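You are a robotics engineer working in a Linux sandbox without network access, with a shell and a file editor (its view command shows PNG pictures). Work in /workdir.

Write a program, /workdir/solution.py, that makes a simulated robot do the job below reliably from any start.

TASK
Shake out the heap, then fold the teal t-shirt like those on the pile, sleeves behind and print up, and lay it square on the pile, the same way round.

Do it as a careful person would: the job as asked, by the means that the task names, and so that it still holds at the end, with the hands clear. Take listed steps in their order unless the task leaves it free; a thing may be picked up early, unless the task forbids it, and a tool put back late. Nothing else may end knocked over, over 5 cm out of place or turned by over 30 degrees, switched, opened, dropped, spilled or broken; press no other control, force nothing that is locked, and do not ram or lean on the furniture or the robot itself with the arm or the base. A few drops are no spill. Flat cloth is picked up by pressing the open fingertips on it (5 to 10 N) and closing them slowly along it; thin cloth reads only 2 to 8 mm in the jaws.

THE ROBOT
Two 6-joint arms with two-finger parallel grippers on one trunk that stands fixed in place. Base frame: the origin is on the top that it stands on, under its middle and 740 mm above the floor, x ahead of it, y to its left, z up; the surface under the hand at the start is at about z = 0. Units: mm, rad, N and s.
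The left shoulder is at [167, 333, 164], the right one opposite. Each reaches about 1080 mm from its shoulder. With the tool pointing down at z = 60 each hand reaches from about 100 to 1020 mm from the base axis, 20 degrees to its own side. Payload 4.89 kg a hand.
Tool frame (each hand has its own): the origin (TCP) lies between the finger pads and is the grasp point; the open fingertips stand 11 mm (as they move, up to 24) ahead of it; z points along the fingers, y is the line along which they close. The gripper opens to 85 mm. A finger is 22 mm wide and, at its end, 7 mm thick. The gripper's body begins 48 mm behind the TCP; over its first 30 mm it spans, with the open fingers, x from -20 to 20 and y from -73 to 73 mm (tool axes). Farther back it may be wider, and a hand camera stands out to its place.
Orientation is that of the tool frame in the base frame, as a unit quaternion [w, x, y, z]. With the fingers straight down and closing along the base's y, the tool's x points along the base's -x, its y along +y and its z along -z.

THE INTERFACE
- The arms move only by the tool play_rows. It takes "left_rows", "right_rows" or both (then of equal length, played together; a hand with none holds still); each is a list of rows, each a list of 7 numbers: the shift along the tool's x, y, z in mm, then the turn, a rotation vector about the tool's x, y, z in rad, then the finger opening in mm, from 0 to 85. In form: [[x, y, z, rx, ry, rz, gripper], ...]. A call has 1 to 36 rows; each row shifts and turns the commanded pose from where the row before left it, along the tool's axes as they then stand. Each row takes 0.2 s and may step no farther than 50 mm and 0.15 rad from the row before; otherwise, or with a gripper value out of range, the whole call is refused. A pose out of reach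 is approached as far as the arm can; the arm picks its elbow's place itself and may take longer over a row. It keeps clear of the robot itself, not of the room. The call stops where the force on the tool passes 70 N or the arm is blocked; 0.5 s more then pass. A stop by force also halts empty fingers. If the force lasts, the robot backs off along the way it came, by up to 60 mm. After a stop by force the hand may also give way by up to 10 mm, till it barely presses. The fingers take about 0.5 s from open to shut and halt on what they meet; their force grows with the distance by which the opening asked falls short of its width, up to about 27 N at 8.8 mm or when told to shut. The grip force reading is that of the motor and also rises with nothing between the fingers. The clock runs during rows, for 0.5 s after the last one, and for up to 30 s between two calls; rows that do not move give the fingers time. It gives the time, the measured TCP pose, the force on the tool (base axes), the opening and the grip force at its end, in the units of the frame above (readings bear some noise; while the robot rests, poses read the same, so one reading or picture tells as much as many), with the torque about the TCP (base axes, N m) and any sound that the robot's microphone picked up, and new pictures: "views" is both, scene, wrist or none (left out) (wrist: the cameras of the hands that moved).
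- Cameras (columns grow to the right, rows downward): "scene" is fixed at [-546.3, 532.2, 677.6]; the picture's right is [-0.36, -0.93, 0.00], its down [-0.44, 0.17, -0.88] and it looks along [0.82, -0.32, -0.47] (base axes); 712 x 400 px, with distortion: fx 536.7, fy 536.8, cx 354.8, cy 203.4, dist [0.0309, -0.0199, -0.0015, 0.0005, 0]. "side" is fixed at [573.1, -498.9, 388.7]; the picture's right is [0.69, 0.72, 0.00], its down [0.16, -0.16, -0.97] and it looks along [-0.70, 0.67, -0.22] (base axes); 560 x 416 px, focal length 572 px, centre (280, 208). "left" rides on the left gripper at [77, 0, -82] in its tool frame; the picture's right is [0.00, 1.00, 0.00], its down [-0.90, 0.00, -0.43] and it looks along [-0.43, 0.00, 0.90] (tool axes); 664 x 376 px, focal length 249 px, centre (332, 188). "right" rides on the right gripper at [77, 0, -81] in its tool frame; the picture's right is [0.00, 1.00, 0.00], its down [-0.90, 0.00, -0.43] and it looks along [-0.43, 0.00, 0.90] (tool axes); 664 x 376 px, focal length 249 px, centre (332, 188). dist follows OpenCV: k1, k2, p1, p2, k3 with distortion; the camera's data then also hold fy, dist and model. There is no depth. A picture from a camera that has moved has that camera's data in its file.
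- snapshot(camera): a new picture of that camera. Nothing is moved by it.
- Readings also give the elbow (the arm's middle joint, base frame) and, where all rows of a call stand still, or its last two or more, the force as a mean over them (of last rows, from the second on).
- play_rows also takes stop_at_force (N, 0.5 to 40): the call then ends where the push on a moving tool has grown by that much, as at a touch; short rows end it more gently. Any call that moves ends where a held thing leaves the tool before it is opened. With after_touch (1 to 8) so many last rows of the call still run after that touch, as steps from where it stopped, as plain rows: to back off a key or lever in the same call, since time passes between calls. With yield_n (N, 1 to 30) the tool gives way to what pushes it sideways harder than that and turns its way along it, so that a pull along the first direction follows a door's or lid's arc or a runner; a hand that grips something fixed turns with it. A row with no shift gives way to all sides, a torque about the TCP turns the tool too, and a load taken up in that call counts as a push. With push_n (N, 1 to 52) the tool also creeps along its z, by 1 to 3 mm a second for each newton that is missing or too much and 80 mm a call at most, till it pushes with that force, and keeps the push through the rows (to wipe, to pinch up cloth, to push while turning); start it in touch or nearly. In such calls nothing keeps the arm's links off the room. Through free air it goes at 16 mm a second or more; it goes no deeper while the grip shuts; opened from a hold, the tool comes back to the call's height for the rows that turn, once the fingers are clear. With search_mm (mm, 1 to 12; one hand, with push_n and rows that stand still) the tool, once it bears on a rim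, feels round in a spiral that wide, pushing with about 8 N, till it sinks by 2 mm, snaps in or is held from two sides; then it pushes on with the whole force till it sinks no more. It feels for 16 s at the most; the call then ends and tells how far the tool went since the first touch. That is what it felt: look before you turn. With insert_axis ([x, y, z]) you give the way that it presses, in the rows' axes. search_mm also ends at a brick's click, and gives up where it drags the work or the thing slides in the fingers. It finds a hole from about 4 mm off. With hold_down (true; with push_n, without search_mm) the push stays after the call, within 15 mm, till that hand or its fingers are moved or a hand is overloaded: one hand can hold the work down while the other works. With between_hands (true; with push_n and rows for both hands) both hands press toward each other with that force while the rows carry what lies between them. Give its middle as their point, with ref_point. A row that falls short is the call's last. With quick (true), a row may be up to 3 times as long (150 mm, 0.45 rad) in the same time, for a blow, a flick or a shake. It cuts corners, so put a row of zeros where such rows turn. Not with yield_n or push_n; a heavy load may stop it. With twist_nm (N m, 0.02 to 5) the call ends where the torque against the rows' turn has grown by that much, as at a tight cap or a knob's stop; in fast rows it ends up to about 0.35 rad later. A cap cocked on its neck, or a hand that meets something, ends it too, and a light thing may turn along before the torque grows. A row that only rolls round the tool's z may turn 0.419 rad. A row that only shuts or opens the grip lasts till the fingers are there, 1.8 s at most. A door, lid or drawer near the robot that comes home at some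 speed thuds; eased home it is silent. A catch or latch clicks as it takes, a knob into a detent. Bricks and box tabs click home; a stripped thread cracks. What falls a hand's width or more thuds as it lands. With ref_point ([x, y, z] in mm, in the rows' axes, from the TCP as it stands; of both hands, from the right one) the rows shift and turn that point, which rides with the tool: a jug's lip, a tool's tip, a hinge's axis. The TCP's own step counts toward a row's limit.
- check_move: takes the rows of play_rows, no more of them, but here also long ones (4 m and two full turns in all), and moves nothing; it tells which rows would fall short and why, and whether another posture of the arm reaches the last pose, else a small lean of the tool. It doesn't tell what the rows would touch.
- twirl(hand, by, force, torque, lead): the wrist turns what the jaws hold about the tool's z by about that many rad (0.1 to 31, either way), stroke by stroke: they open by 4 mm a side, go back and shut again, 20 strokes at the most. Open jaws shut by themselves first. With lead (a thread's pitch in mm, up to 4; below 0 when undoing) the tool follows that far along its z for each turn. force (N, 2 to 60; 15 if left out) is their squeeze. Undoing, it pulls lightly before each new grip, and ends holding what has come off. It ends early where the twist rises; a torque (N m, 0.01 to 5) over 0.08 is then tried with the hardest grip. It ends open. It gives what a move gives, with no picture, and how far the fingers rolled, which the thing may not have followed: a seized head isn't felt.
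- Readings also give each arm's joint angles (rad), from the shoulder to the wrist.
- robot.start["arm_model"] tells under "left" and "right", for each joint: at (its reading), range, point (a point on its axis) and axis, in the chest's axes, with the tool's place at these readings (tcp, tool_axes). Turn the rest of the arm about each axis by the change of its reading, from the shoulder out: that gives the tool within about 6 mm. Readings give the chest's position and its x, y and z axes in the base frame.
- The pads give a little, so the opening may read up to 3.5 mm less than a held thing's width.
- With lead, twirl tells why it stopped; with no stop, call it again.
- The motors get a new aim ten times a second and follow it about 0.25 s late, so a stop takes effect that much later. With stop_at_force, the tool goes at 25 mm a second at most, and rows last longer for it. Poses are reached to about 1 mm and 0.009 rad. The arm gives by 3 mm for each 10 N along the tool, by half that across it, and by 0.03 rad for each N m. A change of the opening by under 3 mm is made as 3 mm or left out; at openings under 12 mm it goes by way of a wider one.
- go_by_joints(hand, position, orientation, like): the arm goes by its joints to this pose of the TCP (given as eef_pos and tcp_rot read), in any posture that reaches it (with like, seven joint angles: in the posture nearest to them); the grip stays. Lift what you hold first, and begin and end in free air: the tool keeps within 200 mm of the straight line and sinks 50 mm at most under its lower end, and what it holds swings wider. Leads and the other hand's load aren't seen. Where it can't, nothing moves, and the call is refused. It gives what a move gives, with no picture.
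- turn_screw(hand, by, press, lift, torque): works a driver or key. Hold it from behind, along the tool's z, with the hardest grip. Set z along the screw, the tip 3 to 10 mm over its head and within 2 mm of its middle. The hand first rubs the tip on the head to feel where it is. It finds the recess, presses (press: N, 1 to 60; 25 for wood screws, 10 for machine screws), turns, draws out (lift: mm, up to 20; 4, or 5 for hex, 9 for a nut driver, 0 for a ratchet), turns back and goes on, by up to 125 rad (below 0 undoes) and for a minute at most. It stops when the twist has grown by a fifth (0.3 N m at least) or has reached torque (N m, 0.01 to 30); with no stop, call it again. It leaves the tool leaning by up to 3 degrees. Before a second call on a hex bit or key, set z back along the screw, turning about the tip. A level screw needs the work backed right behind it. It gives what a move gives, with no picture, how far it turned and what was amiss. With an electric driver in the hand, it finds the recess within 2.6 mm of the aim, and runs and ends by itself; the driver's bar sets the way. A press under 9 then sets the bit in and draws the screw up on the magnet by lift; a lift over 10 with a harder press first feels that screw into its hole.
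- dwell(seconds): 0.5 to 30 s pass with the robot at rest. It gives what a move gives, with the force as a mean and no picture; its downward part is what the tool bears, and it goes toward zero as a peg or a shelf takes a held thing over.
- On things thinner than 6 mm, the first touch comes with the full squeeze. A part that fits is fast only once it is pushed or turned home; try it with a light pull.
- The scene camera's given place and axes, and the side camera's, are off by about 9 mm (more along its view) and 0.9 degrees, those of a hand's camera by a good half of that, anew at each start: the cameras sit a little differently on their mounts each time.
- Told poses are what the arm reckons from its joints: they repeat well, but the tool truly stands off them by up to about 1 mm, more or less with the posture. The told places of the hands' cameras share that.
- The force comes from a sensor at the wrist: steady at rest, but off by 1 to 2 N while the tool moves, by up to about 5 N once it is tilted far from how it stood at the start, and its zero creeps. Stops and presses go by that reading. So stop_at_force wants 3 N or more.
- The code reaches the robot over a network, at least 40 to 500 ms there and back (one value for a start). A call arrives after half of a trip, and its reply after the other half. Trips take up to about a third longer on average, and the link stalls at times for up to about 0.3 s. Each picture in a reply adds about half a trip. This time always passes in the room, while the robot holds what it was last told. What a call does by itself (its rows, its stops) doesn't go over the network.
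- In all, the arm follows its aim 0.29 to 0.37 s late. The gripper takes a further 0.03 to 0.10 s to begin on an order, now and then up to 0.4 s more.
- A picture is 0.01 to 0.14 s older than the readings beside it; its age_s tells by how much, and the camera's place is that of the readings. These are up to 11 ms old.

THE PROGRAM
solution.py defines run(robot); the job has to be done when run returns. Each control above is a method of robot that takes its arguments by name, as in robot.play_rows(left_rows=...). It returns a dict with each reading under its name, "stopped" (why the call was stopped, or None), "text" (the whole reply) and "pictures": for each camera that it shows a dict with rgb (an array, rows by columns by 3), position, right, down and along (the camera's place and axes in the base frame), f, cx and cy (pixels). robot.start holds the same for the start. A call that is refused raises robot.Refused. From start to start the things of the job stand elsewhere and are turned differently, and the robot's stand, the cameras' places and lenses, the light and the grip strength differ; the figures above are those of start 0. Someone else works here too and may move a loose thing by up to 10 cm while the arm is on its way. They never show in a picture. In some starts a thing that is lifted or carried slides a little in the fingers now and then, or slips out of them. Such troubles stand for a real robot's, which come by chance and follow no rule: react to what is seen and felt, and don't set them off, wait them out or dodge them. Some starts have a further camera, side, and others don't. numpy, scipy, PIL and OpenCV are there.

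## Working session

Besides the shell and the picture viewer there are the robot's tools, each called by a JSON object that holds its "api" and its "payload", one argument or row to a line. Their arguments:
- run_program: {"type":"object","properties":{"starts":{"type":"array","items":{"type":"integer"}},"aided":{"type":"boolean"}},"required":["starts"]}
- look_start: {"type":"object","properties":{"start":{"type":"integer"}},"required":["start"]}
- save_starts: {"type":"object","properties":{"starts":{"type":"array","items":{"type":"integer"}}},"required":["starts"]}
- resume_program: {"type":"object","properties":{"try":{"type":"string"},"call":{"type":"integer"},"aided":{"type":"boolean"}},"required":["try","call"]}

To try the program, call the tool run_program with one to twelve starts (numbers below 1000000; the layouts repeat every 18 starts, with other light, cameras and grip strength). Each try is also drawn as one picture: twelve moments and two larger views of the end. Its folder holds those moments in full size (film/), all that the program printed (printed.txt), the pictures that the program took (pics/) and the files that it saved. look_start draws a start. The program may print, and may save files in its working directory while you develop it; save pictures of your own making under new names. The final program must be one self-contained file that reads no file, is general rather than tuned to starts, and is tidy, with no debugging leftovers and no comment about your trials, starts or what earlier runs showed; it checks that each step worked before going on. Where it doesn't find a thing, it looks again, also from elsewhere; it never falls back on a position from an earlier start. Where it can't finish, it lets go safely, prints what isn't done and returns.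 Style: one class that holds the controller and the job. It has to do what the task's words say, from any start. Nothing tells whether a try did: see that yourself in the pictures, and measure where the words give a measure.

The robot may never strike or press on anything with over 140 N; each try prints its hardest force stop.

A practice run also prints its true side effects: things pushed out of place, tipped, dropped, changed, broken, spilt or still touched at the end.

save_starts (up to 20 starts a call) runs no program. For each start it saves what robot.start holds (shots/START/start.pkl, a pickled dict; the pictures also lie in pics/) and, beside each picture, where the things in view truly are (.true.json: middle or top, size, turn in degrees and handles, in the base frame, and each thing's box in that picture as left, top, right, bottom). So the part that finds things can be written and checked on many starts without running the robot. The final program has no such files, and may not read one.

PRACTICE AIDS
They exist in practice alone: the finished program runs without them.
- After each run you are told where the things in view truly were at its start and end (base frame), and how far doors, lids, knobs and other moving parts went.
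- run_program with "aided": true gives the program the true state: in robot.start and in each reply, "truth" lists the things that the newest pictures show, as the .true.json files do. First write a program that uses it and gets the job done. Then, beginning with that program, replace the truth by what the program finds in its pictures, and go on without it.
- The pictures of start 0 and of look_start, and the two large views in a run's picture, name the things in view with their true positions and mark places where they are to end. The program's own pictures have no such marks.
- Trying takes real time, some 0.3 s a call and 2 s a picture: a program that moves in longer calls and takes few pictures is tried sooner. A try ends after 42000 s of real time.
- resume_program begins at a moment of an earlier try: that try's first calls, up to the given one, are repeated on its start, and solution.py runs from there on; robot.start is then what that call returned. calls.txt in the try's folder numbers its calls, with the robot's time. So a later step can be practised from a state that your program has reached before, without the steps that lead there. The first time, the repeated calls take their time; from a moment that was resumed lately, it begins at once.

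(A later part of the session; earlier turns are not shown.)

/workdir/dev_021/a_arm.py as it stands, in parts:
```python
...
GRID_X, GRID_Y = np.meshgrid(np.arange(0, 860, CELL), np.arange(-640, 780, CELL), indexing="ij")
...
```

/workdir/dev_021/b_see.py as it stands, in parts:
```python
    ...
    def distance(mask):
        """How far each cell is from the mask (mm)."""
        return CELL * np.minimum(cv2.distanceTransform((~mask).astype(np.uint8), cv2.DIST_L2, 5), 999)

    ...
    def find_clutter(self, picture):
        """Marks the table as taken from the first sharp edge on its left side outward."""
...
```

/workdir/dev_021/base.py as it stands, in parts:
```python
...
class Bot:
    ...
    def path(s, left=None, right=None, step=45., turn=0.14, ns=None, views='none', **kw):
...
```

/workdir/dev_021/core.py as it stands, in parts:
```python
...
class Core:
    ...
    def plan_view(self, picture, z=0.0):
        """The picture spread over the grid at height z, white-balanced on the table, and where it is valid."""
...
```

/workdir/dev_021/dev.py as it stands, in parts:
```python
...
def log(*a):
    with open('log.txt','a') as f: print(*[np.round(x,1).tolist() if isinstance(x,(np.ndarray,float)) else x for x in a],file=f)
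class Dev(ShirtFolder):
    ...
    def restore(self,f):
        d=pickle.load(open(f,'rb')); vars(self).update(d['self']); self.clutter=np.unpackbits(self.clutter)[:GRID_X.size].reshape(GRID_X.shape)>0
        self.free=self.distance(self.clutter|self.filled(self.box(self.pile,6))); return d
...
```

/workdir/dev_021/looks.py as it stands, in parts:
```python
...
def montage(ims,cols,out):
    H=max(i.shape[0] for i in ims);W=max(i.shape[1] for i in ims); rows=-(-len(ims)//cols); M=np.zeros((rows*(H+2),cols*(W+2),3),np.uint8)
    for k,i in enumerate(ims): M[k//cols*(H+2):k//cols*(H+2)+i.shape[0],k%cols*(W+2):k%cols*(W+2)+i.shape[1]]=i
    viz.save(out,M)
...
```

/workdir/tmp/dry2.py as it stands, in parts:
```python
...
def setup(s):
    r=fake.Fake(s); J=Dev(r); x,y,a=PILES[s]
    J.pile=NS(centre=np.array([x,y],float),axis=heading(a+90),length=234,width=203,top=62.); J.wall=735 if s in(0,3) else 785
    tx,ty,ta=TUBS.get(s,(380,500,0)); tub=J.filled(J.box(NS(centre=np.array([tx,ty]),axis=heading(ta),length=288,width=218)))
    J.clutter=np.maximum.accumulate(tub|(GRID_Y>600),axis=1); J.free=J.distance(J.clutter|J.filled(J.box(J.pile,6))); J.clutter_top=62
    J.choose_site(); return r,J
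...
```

View /workdir/tmp/a.png

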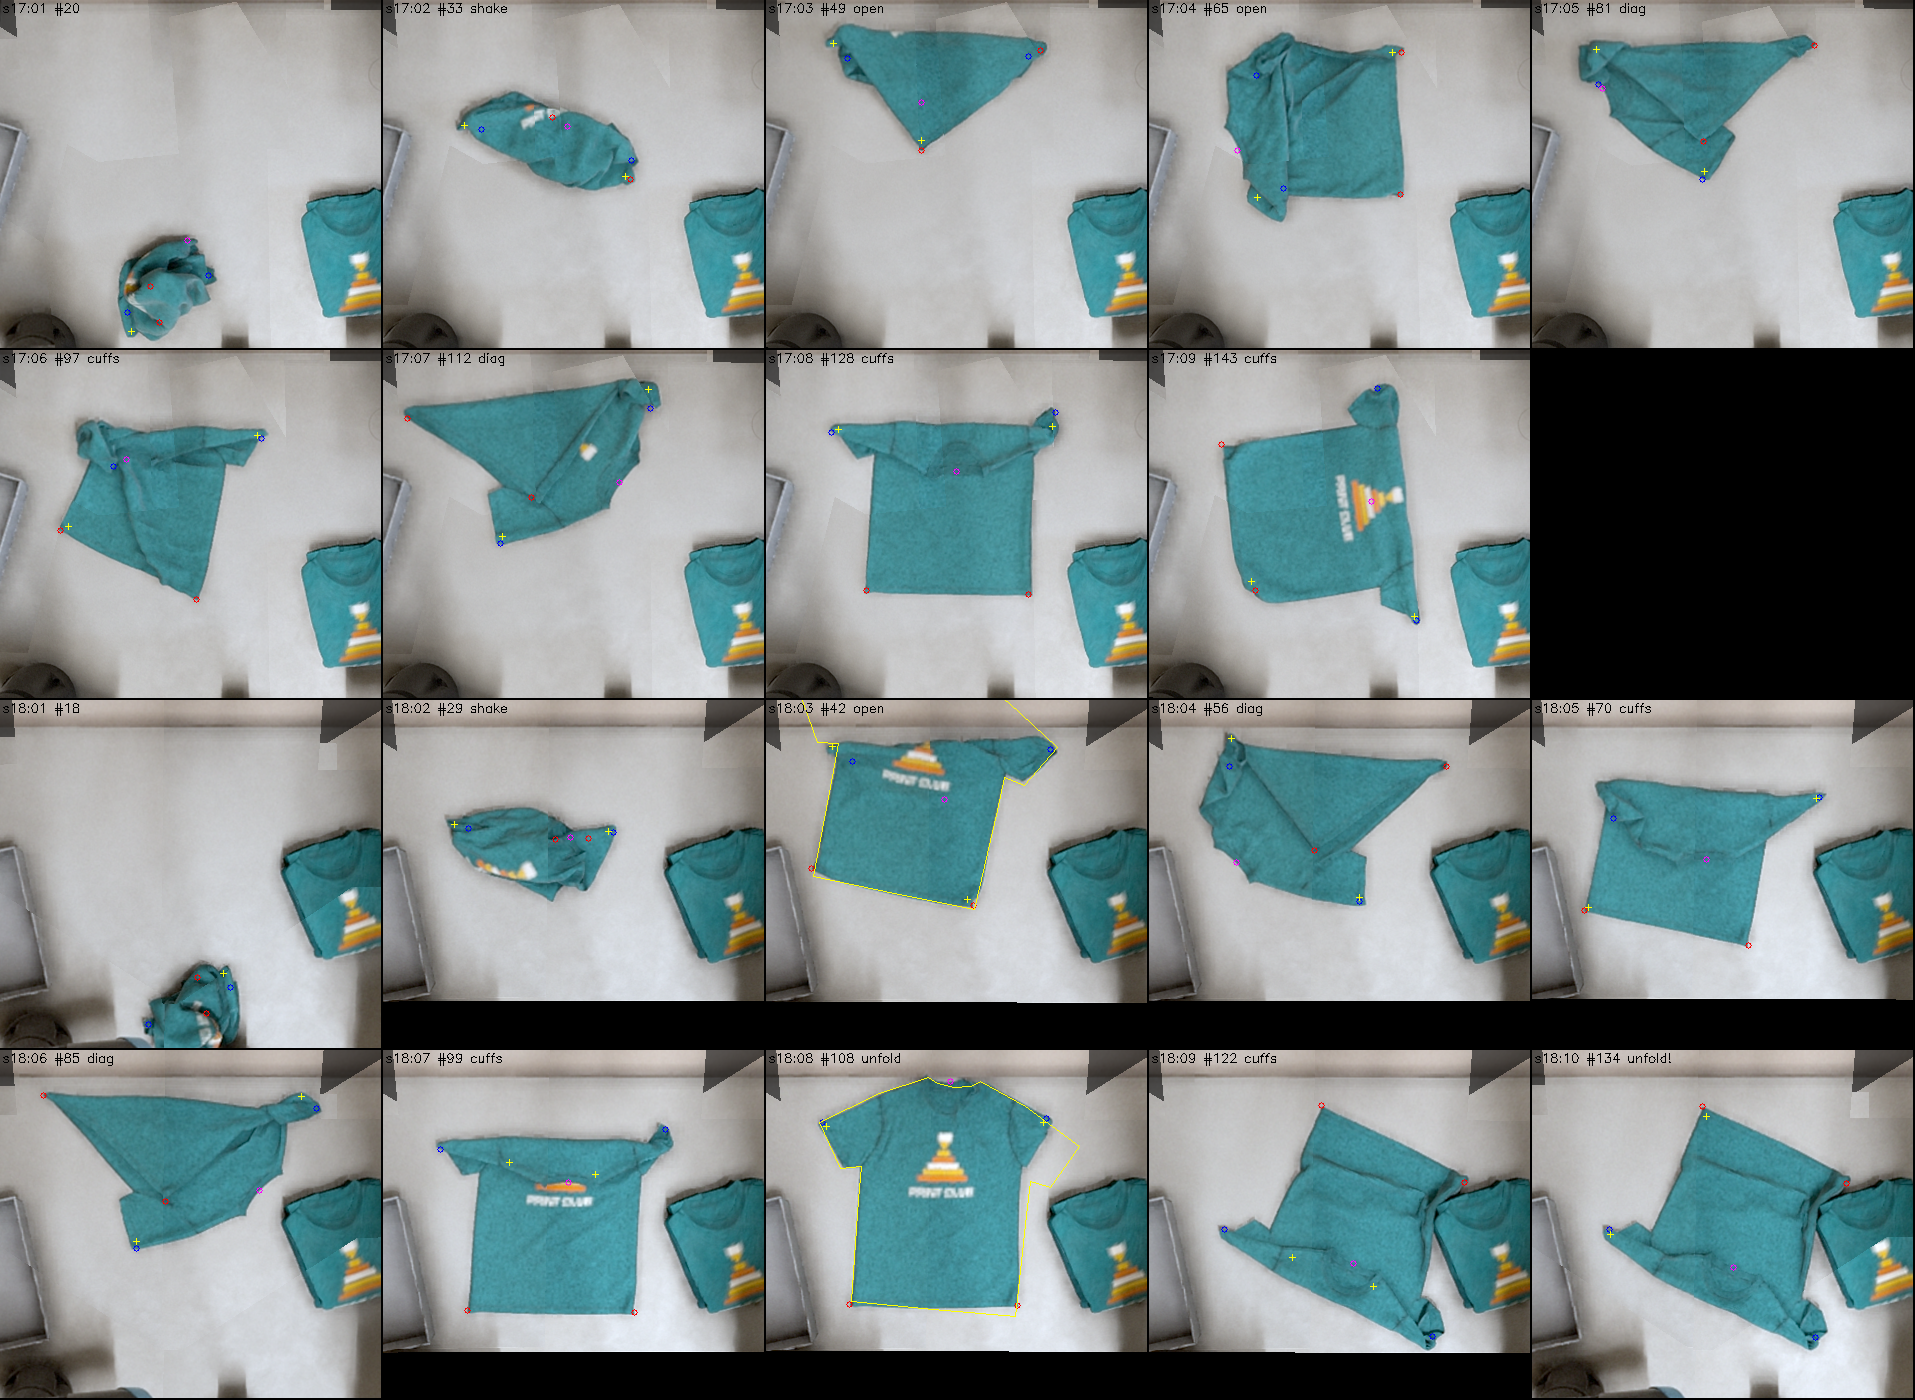

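View /workdir/tmp/b.png

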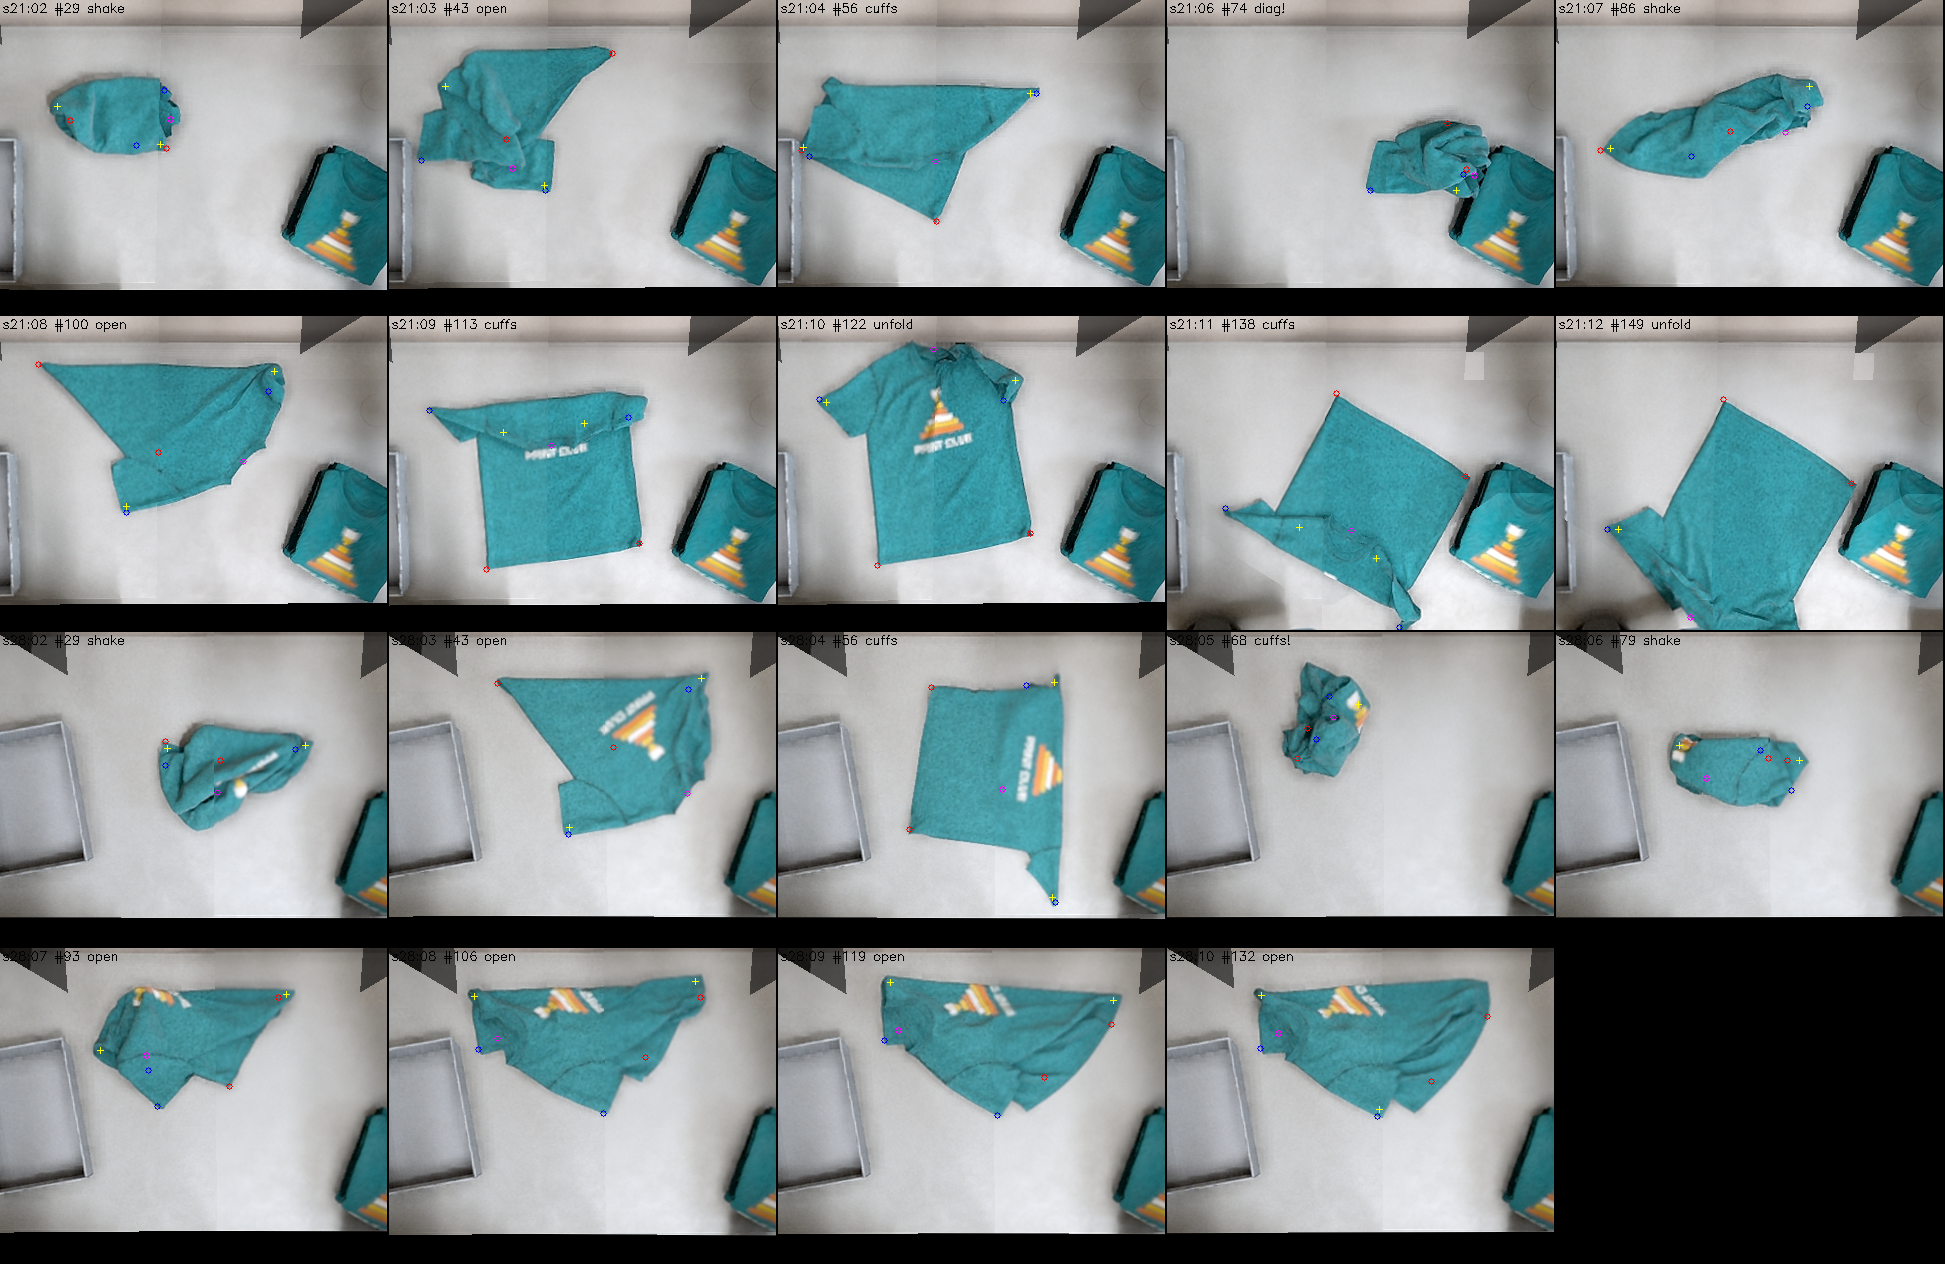

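```bash
cd /workdir; f() { awk -v a="^#$2 " -v b="^#$3 " '$0~a{p=1} p{print} $0~b{getline; print; exit}' runs/021_start$1/log.txt | sed 's/ M\[[^]]*\]//g; s/ w=[0-9]*//' | cut -c1-200; }; f 17 97 112; echo; f 18 70 85 | tail -18
```

```text
#97 t=193.0  l:[380.3,69.4,420.3,0.2,-18.4,-13.7] F[1.3,-1,-0.8] g85.1 r:[379.2,-259,420.3,-0.2,-18.4,0.6] F[0.1,0.9,0.1] g85.1
   T [[267,87,7],[412,373,2],[545,261,23],[605,-50,11]] [560,234,19] 0.5 62.0
pile [266.2, -260.0] 9.5 227.4 200.0 61.4 wall 780.0 site [180.0, 200.0] -16.0 middle 144.0
dump 6 cuffs
LOOK area 94432.0 open 0.5 top 62.0 ink 0
sleeves []
hem (20, [774.0, 11.0], 153)
shirt [767.4, 7.5] 153 0.2
misfit [] 85820.0 40076.0 2676.0
flap None up False
>> lay_by_diagonal
PINCH ('right', [610, -40, 0, 103, 0, 0, 0]) ('left', [419, 357, 0, -71, 0, 0, 0])
#100 t=198.1  l:[419.5,354.5,19.3,-71,0.1,-0.3] F[-0.2,0.2,-0.3] g38.5 r:[610.5,-44.7,18.5,103.4,-0.2,-0.6] F[-0.4,-0.3,0.6] g37.7
   T [[267,87,7],[412,373,2],[545,261,23],[605,-50,11]] [560,234,19] 0.5 62.0
#101 t=200.3 stopped in row 5 (left hand): the force  l:[420.1,356.7,1.2,-71,0.1,-0.3] F[-0.3,0,2.2] g38.5 r:[610.2,-41.2,-0.6,103.9,-0.1,-0.1] F[-0.9,-0.1,0.1] g37.7
   T [[267,87,7],[411,370,1],[545,261,24],[605,-50,11]] [560,234,19] 0.5 62.0
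#102 t=202.9  l:[419.4,356.9,2.6,-71.3,0.1,0.5] F[-0.5,-0.4,5.8] g1.9 r:[610.4,-38.9,0.1,103.4,0.1,0.1] F[-1.9,1.5,7.7] g3.7
   T [[266,84,5],[412,373,1],[542,262,24],[611,-47,11]] [557,236,19] 0.5 63.0
#103 t=205.8  l:[441.3,366.7,506.6,-91.1,-0.3,-0.3] F[-0.1,-0.2,-1.0] g1.9 r:[438,-76.4,506.5,87.4,0.3,-0.2] F[-0.2,0.5,-1.0] g3.7
   T [[386,189,244],[432,375,495],[453,255,152],[437,-85,517]] [498,74,304] 0.2 531.0
#104 t=210.1 stopped in row 9 (right hand): the force l:[441.3,440.8,507.6,-91.1,-0.2,-0.4] F[-0.1,-2.5,-0.6] g1.9 r:[437.7,-150.8,505.8,87.4,0.3,-0.2] F[0,2.9,-0.3] g3.7
   T [[395,183,324],[431,443,501],[459,258,206],[436,-159,516]] [491,16,319] 0.2 531.0
#105 t=211.9  l:[441.1,440.7,506.4,-91.1,-0.2,-0.3] F[0,-2.8,-0.7] g1.9 r:[437.9,-150.5,505.8,87.4,0.3,-0.0] F[-0.3,2.5,-0.5] g3.7
   T [[401,183,321],[431,443,500],[462,258,203],[437,-158,516]] [484,10,313] 0.2 531.0
run 520 of 470
#107 t=217.5  l:[679.3,435.2,12.8,-91.5,-0.6,0.4] F[-0.7,-2,-0.3] g1.9 r:[678.4,-147.8,11.6,87.4,-0.2,-0.2] F[-1.1,2.2,0.3] g3.7
   T [[484,185,19],[665,441,12],[389,254,3],[677,-156,22]] [504,0,2] 0.5 37.0
#108 t=219.5  l:[690.9,442.9,57.9,-91.5,-0.6,0.4] F[-0.1,0,-0.3] g28.1 r:[689.3,-156.5,57,87.4,-0.1,-0.1] F[0.2,0,-0.9] g29.6
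   T [[480,188,11],[647,449,6],[384,253,3],[667,-62,29]] [511,4,2] 0.6 39.0
#110 t=221.8  l:[448.5,284.3,490.3,-0.2,-8.5,0.4] F[0.4,-0.2,-0.6] g85.1 r:[450.8,3.9,490.4,0.1,-8.4,-0.1] F[-0.6,0.1,-0.1] g84.7
   T [[480,188,11],[647,449,6],[384,253,3],[667,-62,29]] [511,4,2] 0.6 39.0
#112 t=224.3  l:[381.7,69.7,420.1,0.2,-18.5,-13.8] F[1.2,-1.5,-0.6] g85.1 r:[379.1,-258.6,420.2,-0.3,-18.6,0.7] F[0,1.1,0.5] g84.7
   T [[480,188,11],[647,449,6],[384,253,3],[667,-62,29]] [511,4,2] 0.6 39.0

   T [[349,389,2],[274,46,8],[585,-104,15],[541,328,16]] [456,134,7] 0.6 38.0
#75 t=166.3  l:[354.2,381.5,6.5,-59.6,-11.9,20.8] F[1.7,0.2,6.2] g3.6 r:[584,-95.6,0.8,105.3,0.2,0.0] F[-1.6,1.8,6.6] g3.6
   T [[348,389,13],[272,54,11],[586,-104,15],[531,331,14]] [457,134,8] 0.6 35.0
#76 t=169.1  l:[424.6,407.9,507.2,-89.1,-0.1,-0.1] F[0.5,0.4,-0.7] g3.6 r:[427.3,-115.1,508.1,87.9,-0.2,0.0] F[0.1,0.6,-1.0] g3.6
   T [[425,418,509],[403,180,266],[427,-123,523],[457,241,183]] [450,-3,318] 0.2 530.0
#77 t=172.1 stopped in row 5 (right hand): the force l:[424.7,448.3,507.8,-89,0,-0.2] F[0,-1.5,-0.1] g3.6 r:[427.3,-155.7,507.9,87.9,-0.2,0.0] F[-0.3,2,-0.7] g3.6
   T [[425,459,510],[411,175,312],[427,-163,522],[434,233,216]] [440,-19,341] 0.1 529.0
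#78 t=173.9  l:[424.5,448.6,507.3,-89.1,0,-0.2] F[0.2,-1.7,-0.7] g3.6 r:[427.4,-156,507.2,87.9,-0.2,0.0] F[-0.6,1.9,-0.8] g3.6
   T [[425,459,509],[407,175,313],[427,-164,522],[419,235,215]] [429,-19,332] 0.1 528.0
run 522 of 470
#80 t=179.4  l:[663.4,443.7,11.6,-89.2,-0.2,0.1] F[0,-1.2,0.3] g3.6 r:[662.7,-153.4,12.4,88.1,0.2,-0.0] F[-0.7,1.5,-0.1] g3.6
   T [[663,454,14],[470,170,16],[662,-161,27],[368,228,6]] [499,-26,2] 0.6 34.0
#81 t=181.8  l:[675.5,451.5,57.2,-91.1,16.1,0.2] F[0.2,0.7,-0.1] g30.0 r:[674.8,-160.2,57.6,86.7,14.4,-0.3] F[-0.1,0.1,-0.7] g30.0
   T [[694,409,6],[472,153,16],[668,-164,7],[373,213,6]] [495,-45,2] 0.6 28.0
#83 t=184.7  l:[450,285.6,489.2,-0.1,-9.1,-0.1] F[0.5,0.2,0.0] g85.3 r:[450.8,5.9,489.8,-0.5,-8.8,0.0] F[-0.1,0.3,0.3] g85.3
   T [[694,409,6],[472,153,16],[668,-164,7],[373,213,6]] [495,-45,2] 0.6 28.0
#85 t=187.8  l:[341.4,335.5,490.1,-0.1,-23.9,0.0] F[0,0.4,0.3] g85.3 r:[340.5,-44.1,490.1,0.2,-24.1,-0.0] F[-0.5,0.4,0.6] g85.3
   T [[694,409,6],[472,153,16],[668,-164,7],[373,213,6]] [495,-45,2] 0.6 28.0
```

```bash
cd /workdir; cat > dev/snap.py <<'E'
import sys,glob,re,numpy as np
for d in sorted(glob.glob(f'/workdir/runs/{sys.argv[1]}_start*'),key=lambda d:int(d.split('start')[1])):
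    L=open(d+'/log.txt').read().split('\n'); out=[]
    for i,l in enumerate(L):
        if l.startswith('>>'): act=l[3:].replace('lay_by_','')[:4]
        if l.startswith('run ') and act!='put_' and i+4<len(L) and L[i+2].startswith('   T') and L[i+4].startswith('   T'):
            P=[np.array(eval(x))[:2] for x in re.findall(r'[lr]:\[([^\]]*)\]',L[i+1])]; F=[np.array(eval(x))[:2] for x in re.findall(r'F\[([^\]]*)\]',L[i+1])]
            u=(P[0]-P[1])/np.linalg.norm(P[0]-P[1]); A,B=[np.array(eval(L[i+k].split()[1]))[:,:2] for k in (2,4)]
            k=[np.linalg.norm(A-p,axis=1).argmin() for p in P]
            out.append('%s%d T%.1f %d,%d'%(act,np.linalg.norm(P[0]-P[1]),(F[1]-F[0])@u/2,(B-A)[k[0]]@u,-(B-A)[k[1]]@u))
    print(d.split('start')[1]+':',' | '.join(out))
E
python3 dev/snap.py 021
```

```text
12: open550 T1.8 0,-32 | cuff490 T-0.4 9,0 | cuff533 T2.1 -20,-11
13: open478 T0.9 -3,0 | open407 T1.7 4,-68 | cuff548 T1.7 -40,0 | cuff546 T1.2 -32,3 | open480 T0.9 -3,0 | open426 T1.6 -45,0
14: open497 T1.4 1,-21 | open402 T0.9 0,-5 | cuff528 T1.6 1,-13 | cuff533 T1.1 -27,2
15: open465 T2.2 2,4 | cuff482 T1.2 3,-32 | cuff510 T1.4 -7,0
16: open461 T1.7 1,-28 | cuff501 T1.6 -22,3 | cuff480 T2.7 -14,4 | open408 T1.6 0,-41 | cuff548 T1.2 -10,-12 | cuff372 T1.0 -5,-10 | diag510 T1.7 -4,-37
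17: open438 T1.1 -11,-5 | open300 T1.9 -20,4 | diag476 T1.6 -3,-16 | cuff384 T2.2 -24,-10 | diag583 T2.1 7,-93 | cuff488 T2.2 -44,26 | cuff488 T2.7 -25,9 | open398 T1.9 -48,-3
18: open465 T0.7 -16,5 | diag487 T1.5 -17,0 | cuff480 T1.7 -24,2 | diag597 T1.3 -44,2 | cuff506 T1.3 -31,3 | cuff495 T1.1 -20,-1 | open386 T0.8 -6,-19
19: open443 T1.6 5,-28 | cuff472 T1.5 7,-31 | open392 T1.3 -9,-17 | diag586 T1.9 -77,7 | cuff544 T2.0 6,-56 | cuff533 T2.2 5,-13 | cuff559 T2.9 -24,-26
21: open300 T1.8 0,-16 | cuff461 T1.4 0,-11 | open518 T1.5 -22,10 | cuff481 T1.9 1,-26 | cuff479 T1.9 -7,4 | cuff506 T2.9 -58,27 | cuff529 T1.2 -29,6
22: open451 T1.9 -9,0 | open403 T1.7 -7,-24 | cuff501 T1.8 -39,18 | diag588 T2.1 -49,7 | cuff530 T1.6 -40,2 | cuff546 T2.1 -38,1
28: open457 T0.5 -12,0 | cuff489 T0.7 -5,-10 | open342 T0.6 0,-7 | open537 T1.3 11,-31 | open538 T2.2 -20,5 | open519 T1.0 3,-5 | open405 T0.8 0,-16
43: open471 T1.6 0,-6 | open398 T1.4 1,-22 | cuff536 T1.0 -6,-11 | cuff542 T1.6 5,-41
```

```bash
cd /workdir; cat > tmp/clut.py <<'E'
import sys; A=sys.argv[1:]; sys.argv=['x']; sys.path.insert(0,'/workdir/tmp')
exec(open('/workdir/tmp/tee3.py').read().split("if __name__=='__main__':\n  r,J")[0])
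r,J=setup(5)
def pics(d): return [NS(rgb=c['rgb'],place=c['position'],axes=np.column_stack([c['right'],c['down'],c['along']]),f=c['f'],centre=np.array([c['cx'],c['cy']])) for c in d['pics']]
for dd in sorted(glob.glob('/workdir/runs/021_start*')):
    out=[]
    for f in sorted(glob.glob(dd+'/look*.pkl')):
        d=J.restore(f)
        if d['label']=='end': continue
        old=J.clutter.copy(); J.find_clutter(pics(d)[0]); R=(GRID_X>230)&(GRID_Y<560)
        out.append('%d/%d'%((J.clutter&(J.distance(old)>12)&R).sum()*4/100,(old&(J.distance(J.clutter)>12)&R).sum()*4/100))
    print(dd[-2:],*out)
E
python3 tmp/clut.py
```

```text
12 2/0 5/0 2/0 2/0 5/0 2/0 3/0 0/0 3/0
13 5/9 21/0 11/9 13/5 11/3 13/6 19/0 19/6 14/0 13/0 4/0 10/0 14/0
14 0/25 2/0 1/0 0/0 1/0 3/0 0/0 1/0 0/0 1/0 0/0
15 16/0 15/0 16/0 16/0 16/0 13/0 17/0 13/0 15/0 15/0
16 0/0 0/0 0/0 3/0 0/0 4/0 3/0 4/0 0/0 0/0 3/0 0/0 2/0 0/0
17 0/0 0/0 0/0 0/0 0/0 0/0 0/0 0/0 0/0
18 0/0 0/0 0/0 0/0 0/1 0/0 0/0 0/0 0/0 0/0
19 13/0 23/0 20/0 16/0 21/0 20/0 23/0 13/0 18/0 22/0 15/0 24/0 17/0
21 1/0 0/0 0/0 0/4 0/2 0/0 0/1 0/1 0/3 0/3 0/2 0/0 0/0
22 3/0 3/0 3/0 4/0 4/0 3/0 3/0 6/0 4/0 4/0 2/0 2/0 3/0 5/0 4/0
28 4/0 7/0 8/0 8/0 9/0 7/0 8/0 7/0 6/0 10/0
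43 0/0 0/0 0/0 1/0 0/0 0/0 0/0 0/0 0/0 0/0 0/0
```

```bash
cd /workdir; cat > tmp/clut2.py <<'E'
exec(open('/workdir/tmp/clut.py').read().split("for dd in")[0])
ims=[]
for k in '13:07 15:03 19:04 28:04 14:01 21:04'.split():
    s,n=k.split(':'); d=J.restore(f'/workdir/runs/021_start{s}/look{n}.pkl'); old=J.clutter.copy(); p=pics(d)[0]; J.find_clutter(p)
    v,val=J.plan_view(p,55.); im=(v*val[...,None]*150).clip(0,255).astype(np.uint8)
    for m,c in ((old,(255,0,0)),(J.clutter,(0,0,255))): im[m&~np.roll(m,1,1)|(m^np.roll(m,1,0))]=c
    ims.append(cv2.resize(im[::-1,::-1][:,50:330],None,fx=1.1,fy=1.1))
looks.montage(ims,6,'/workdir/tmp/a.png')
E
python3 tmp/clut2.py && echo ok
```

```text
ok
```

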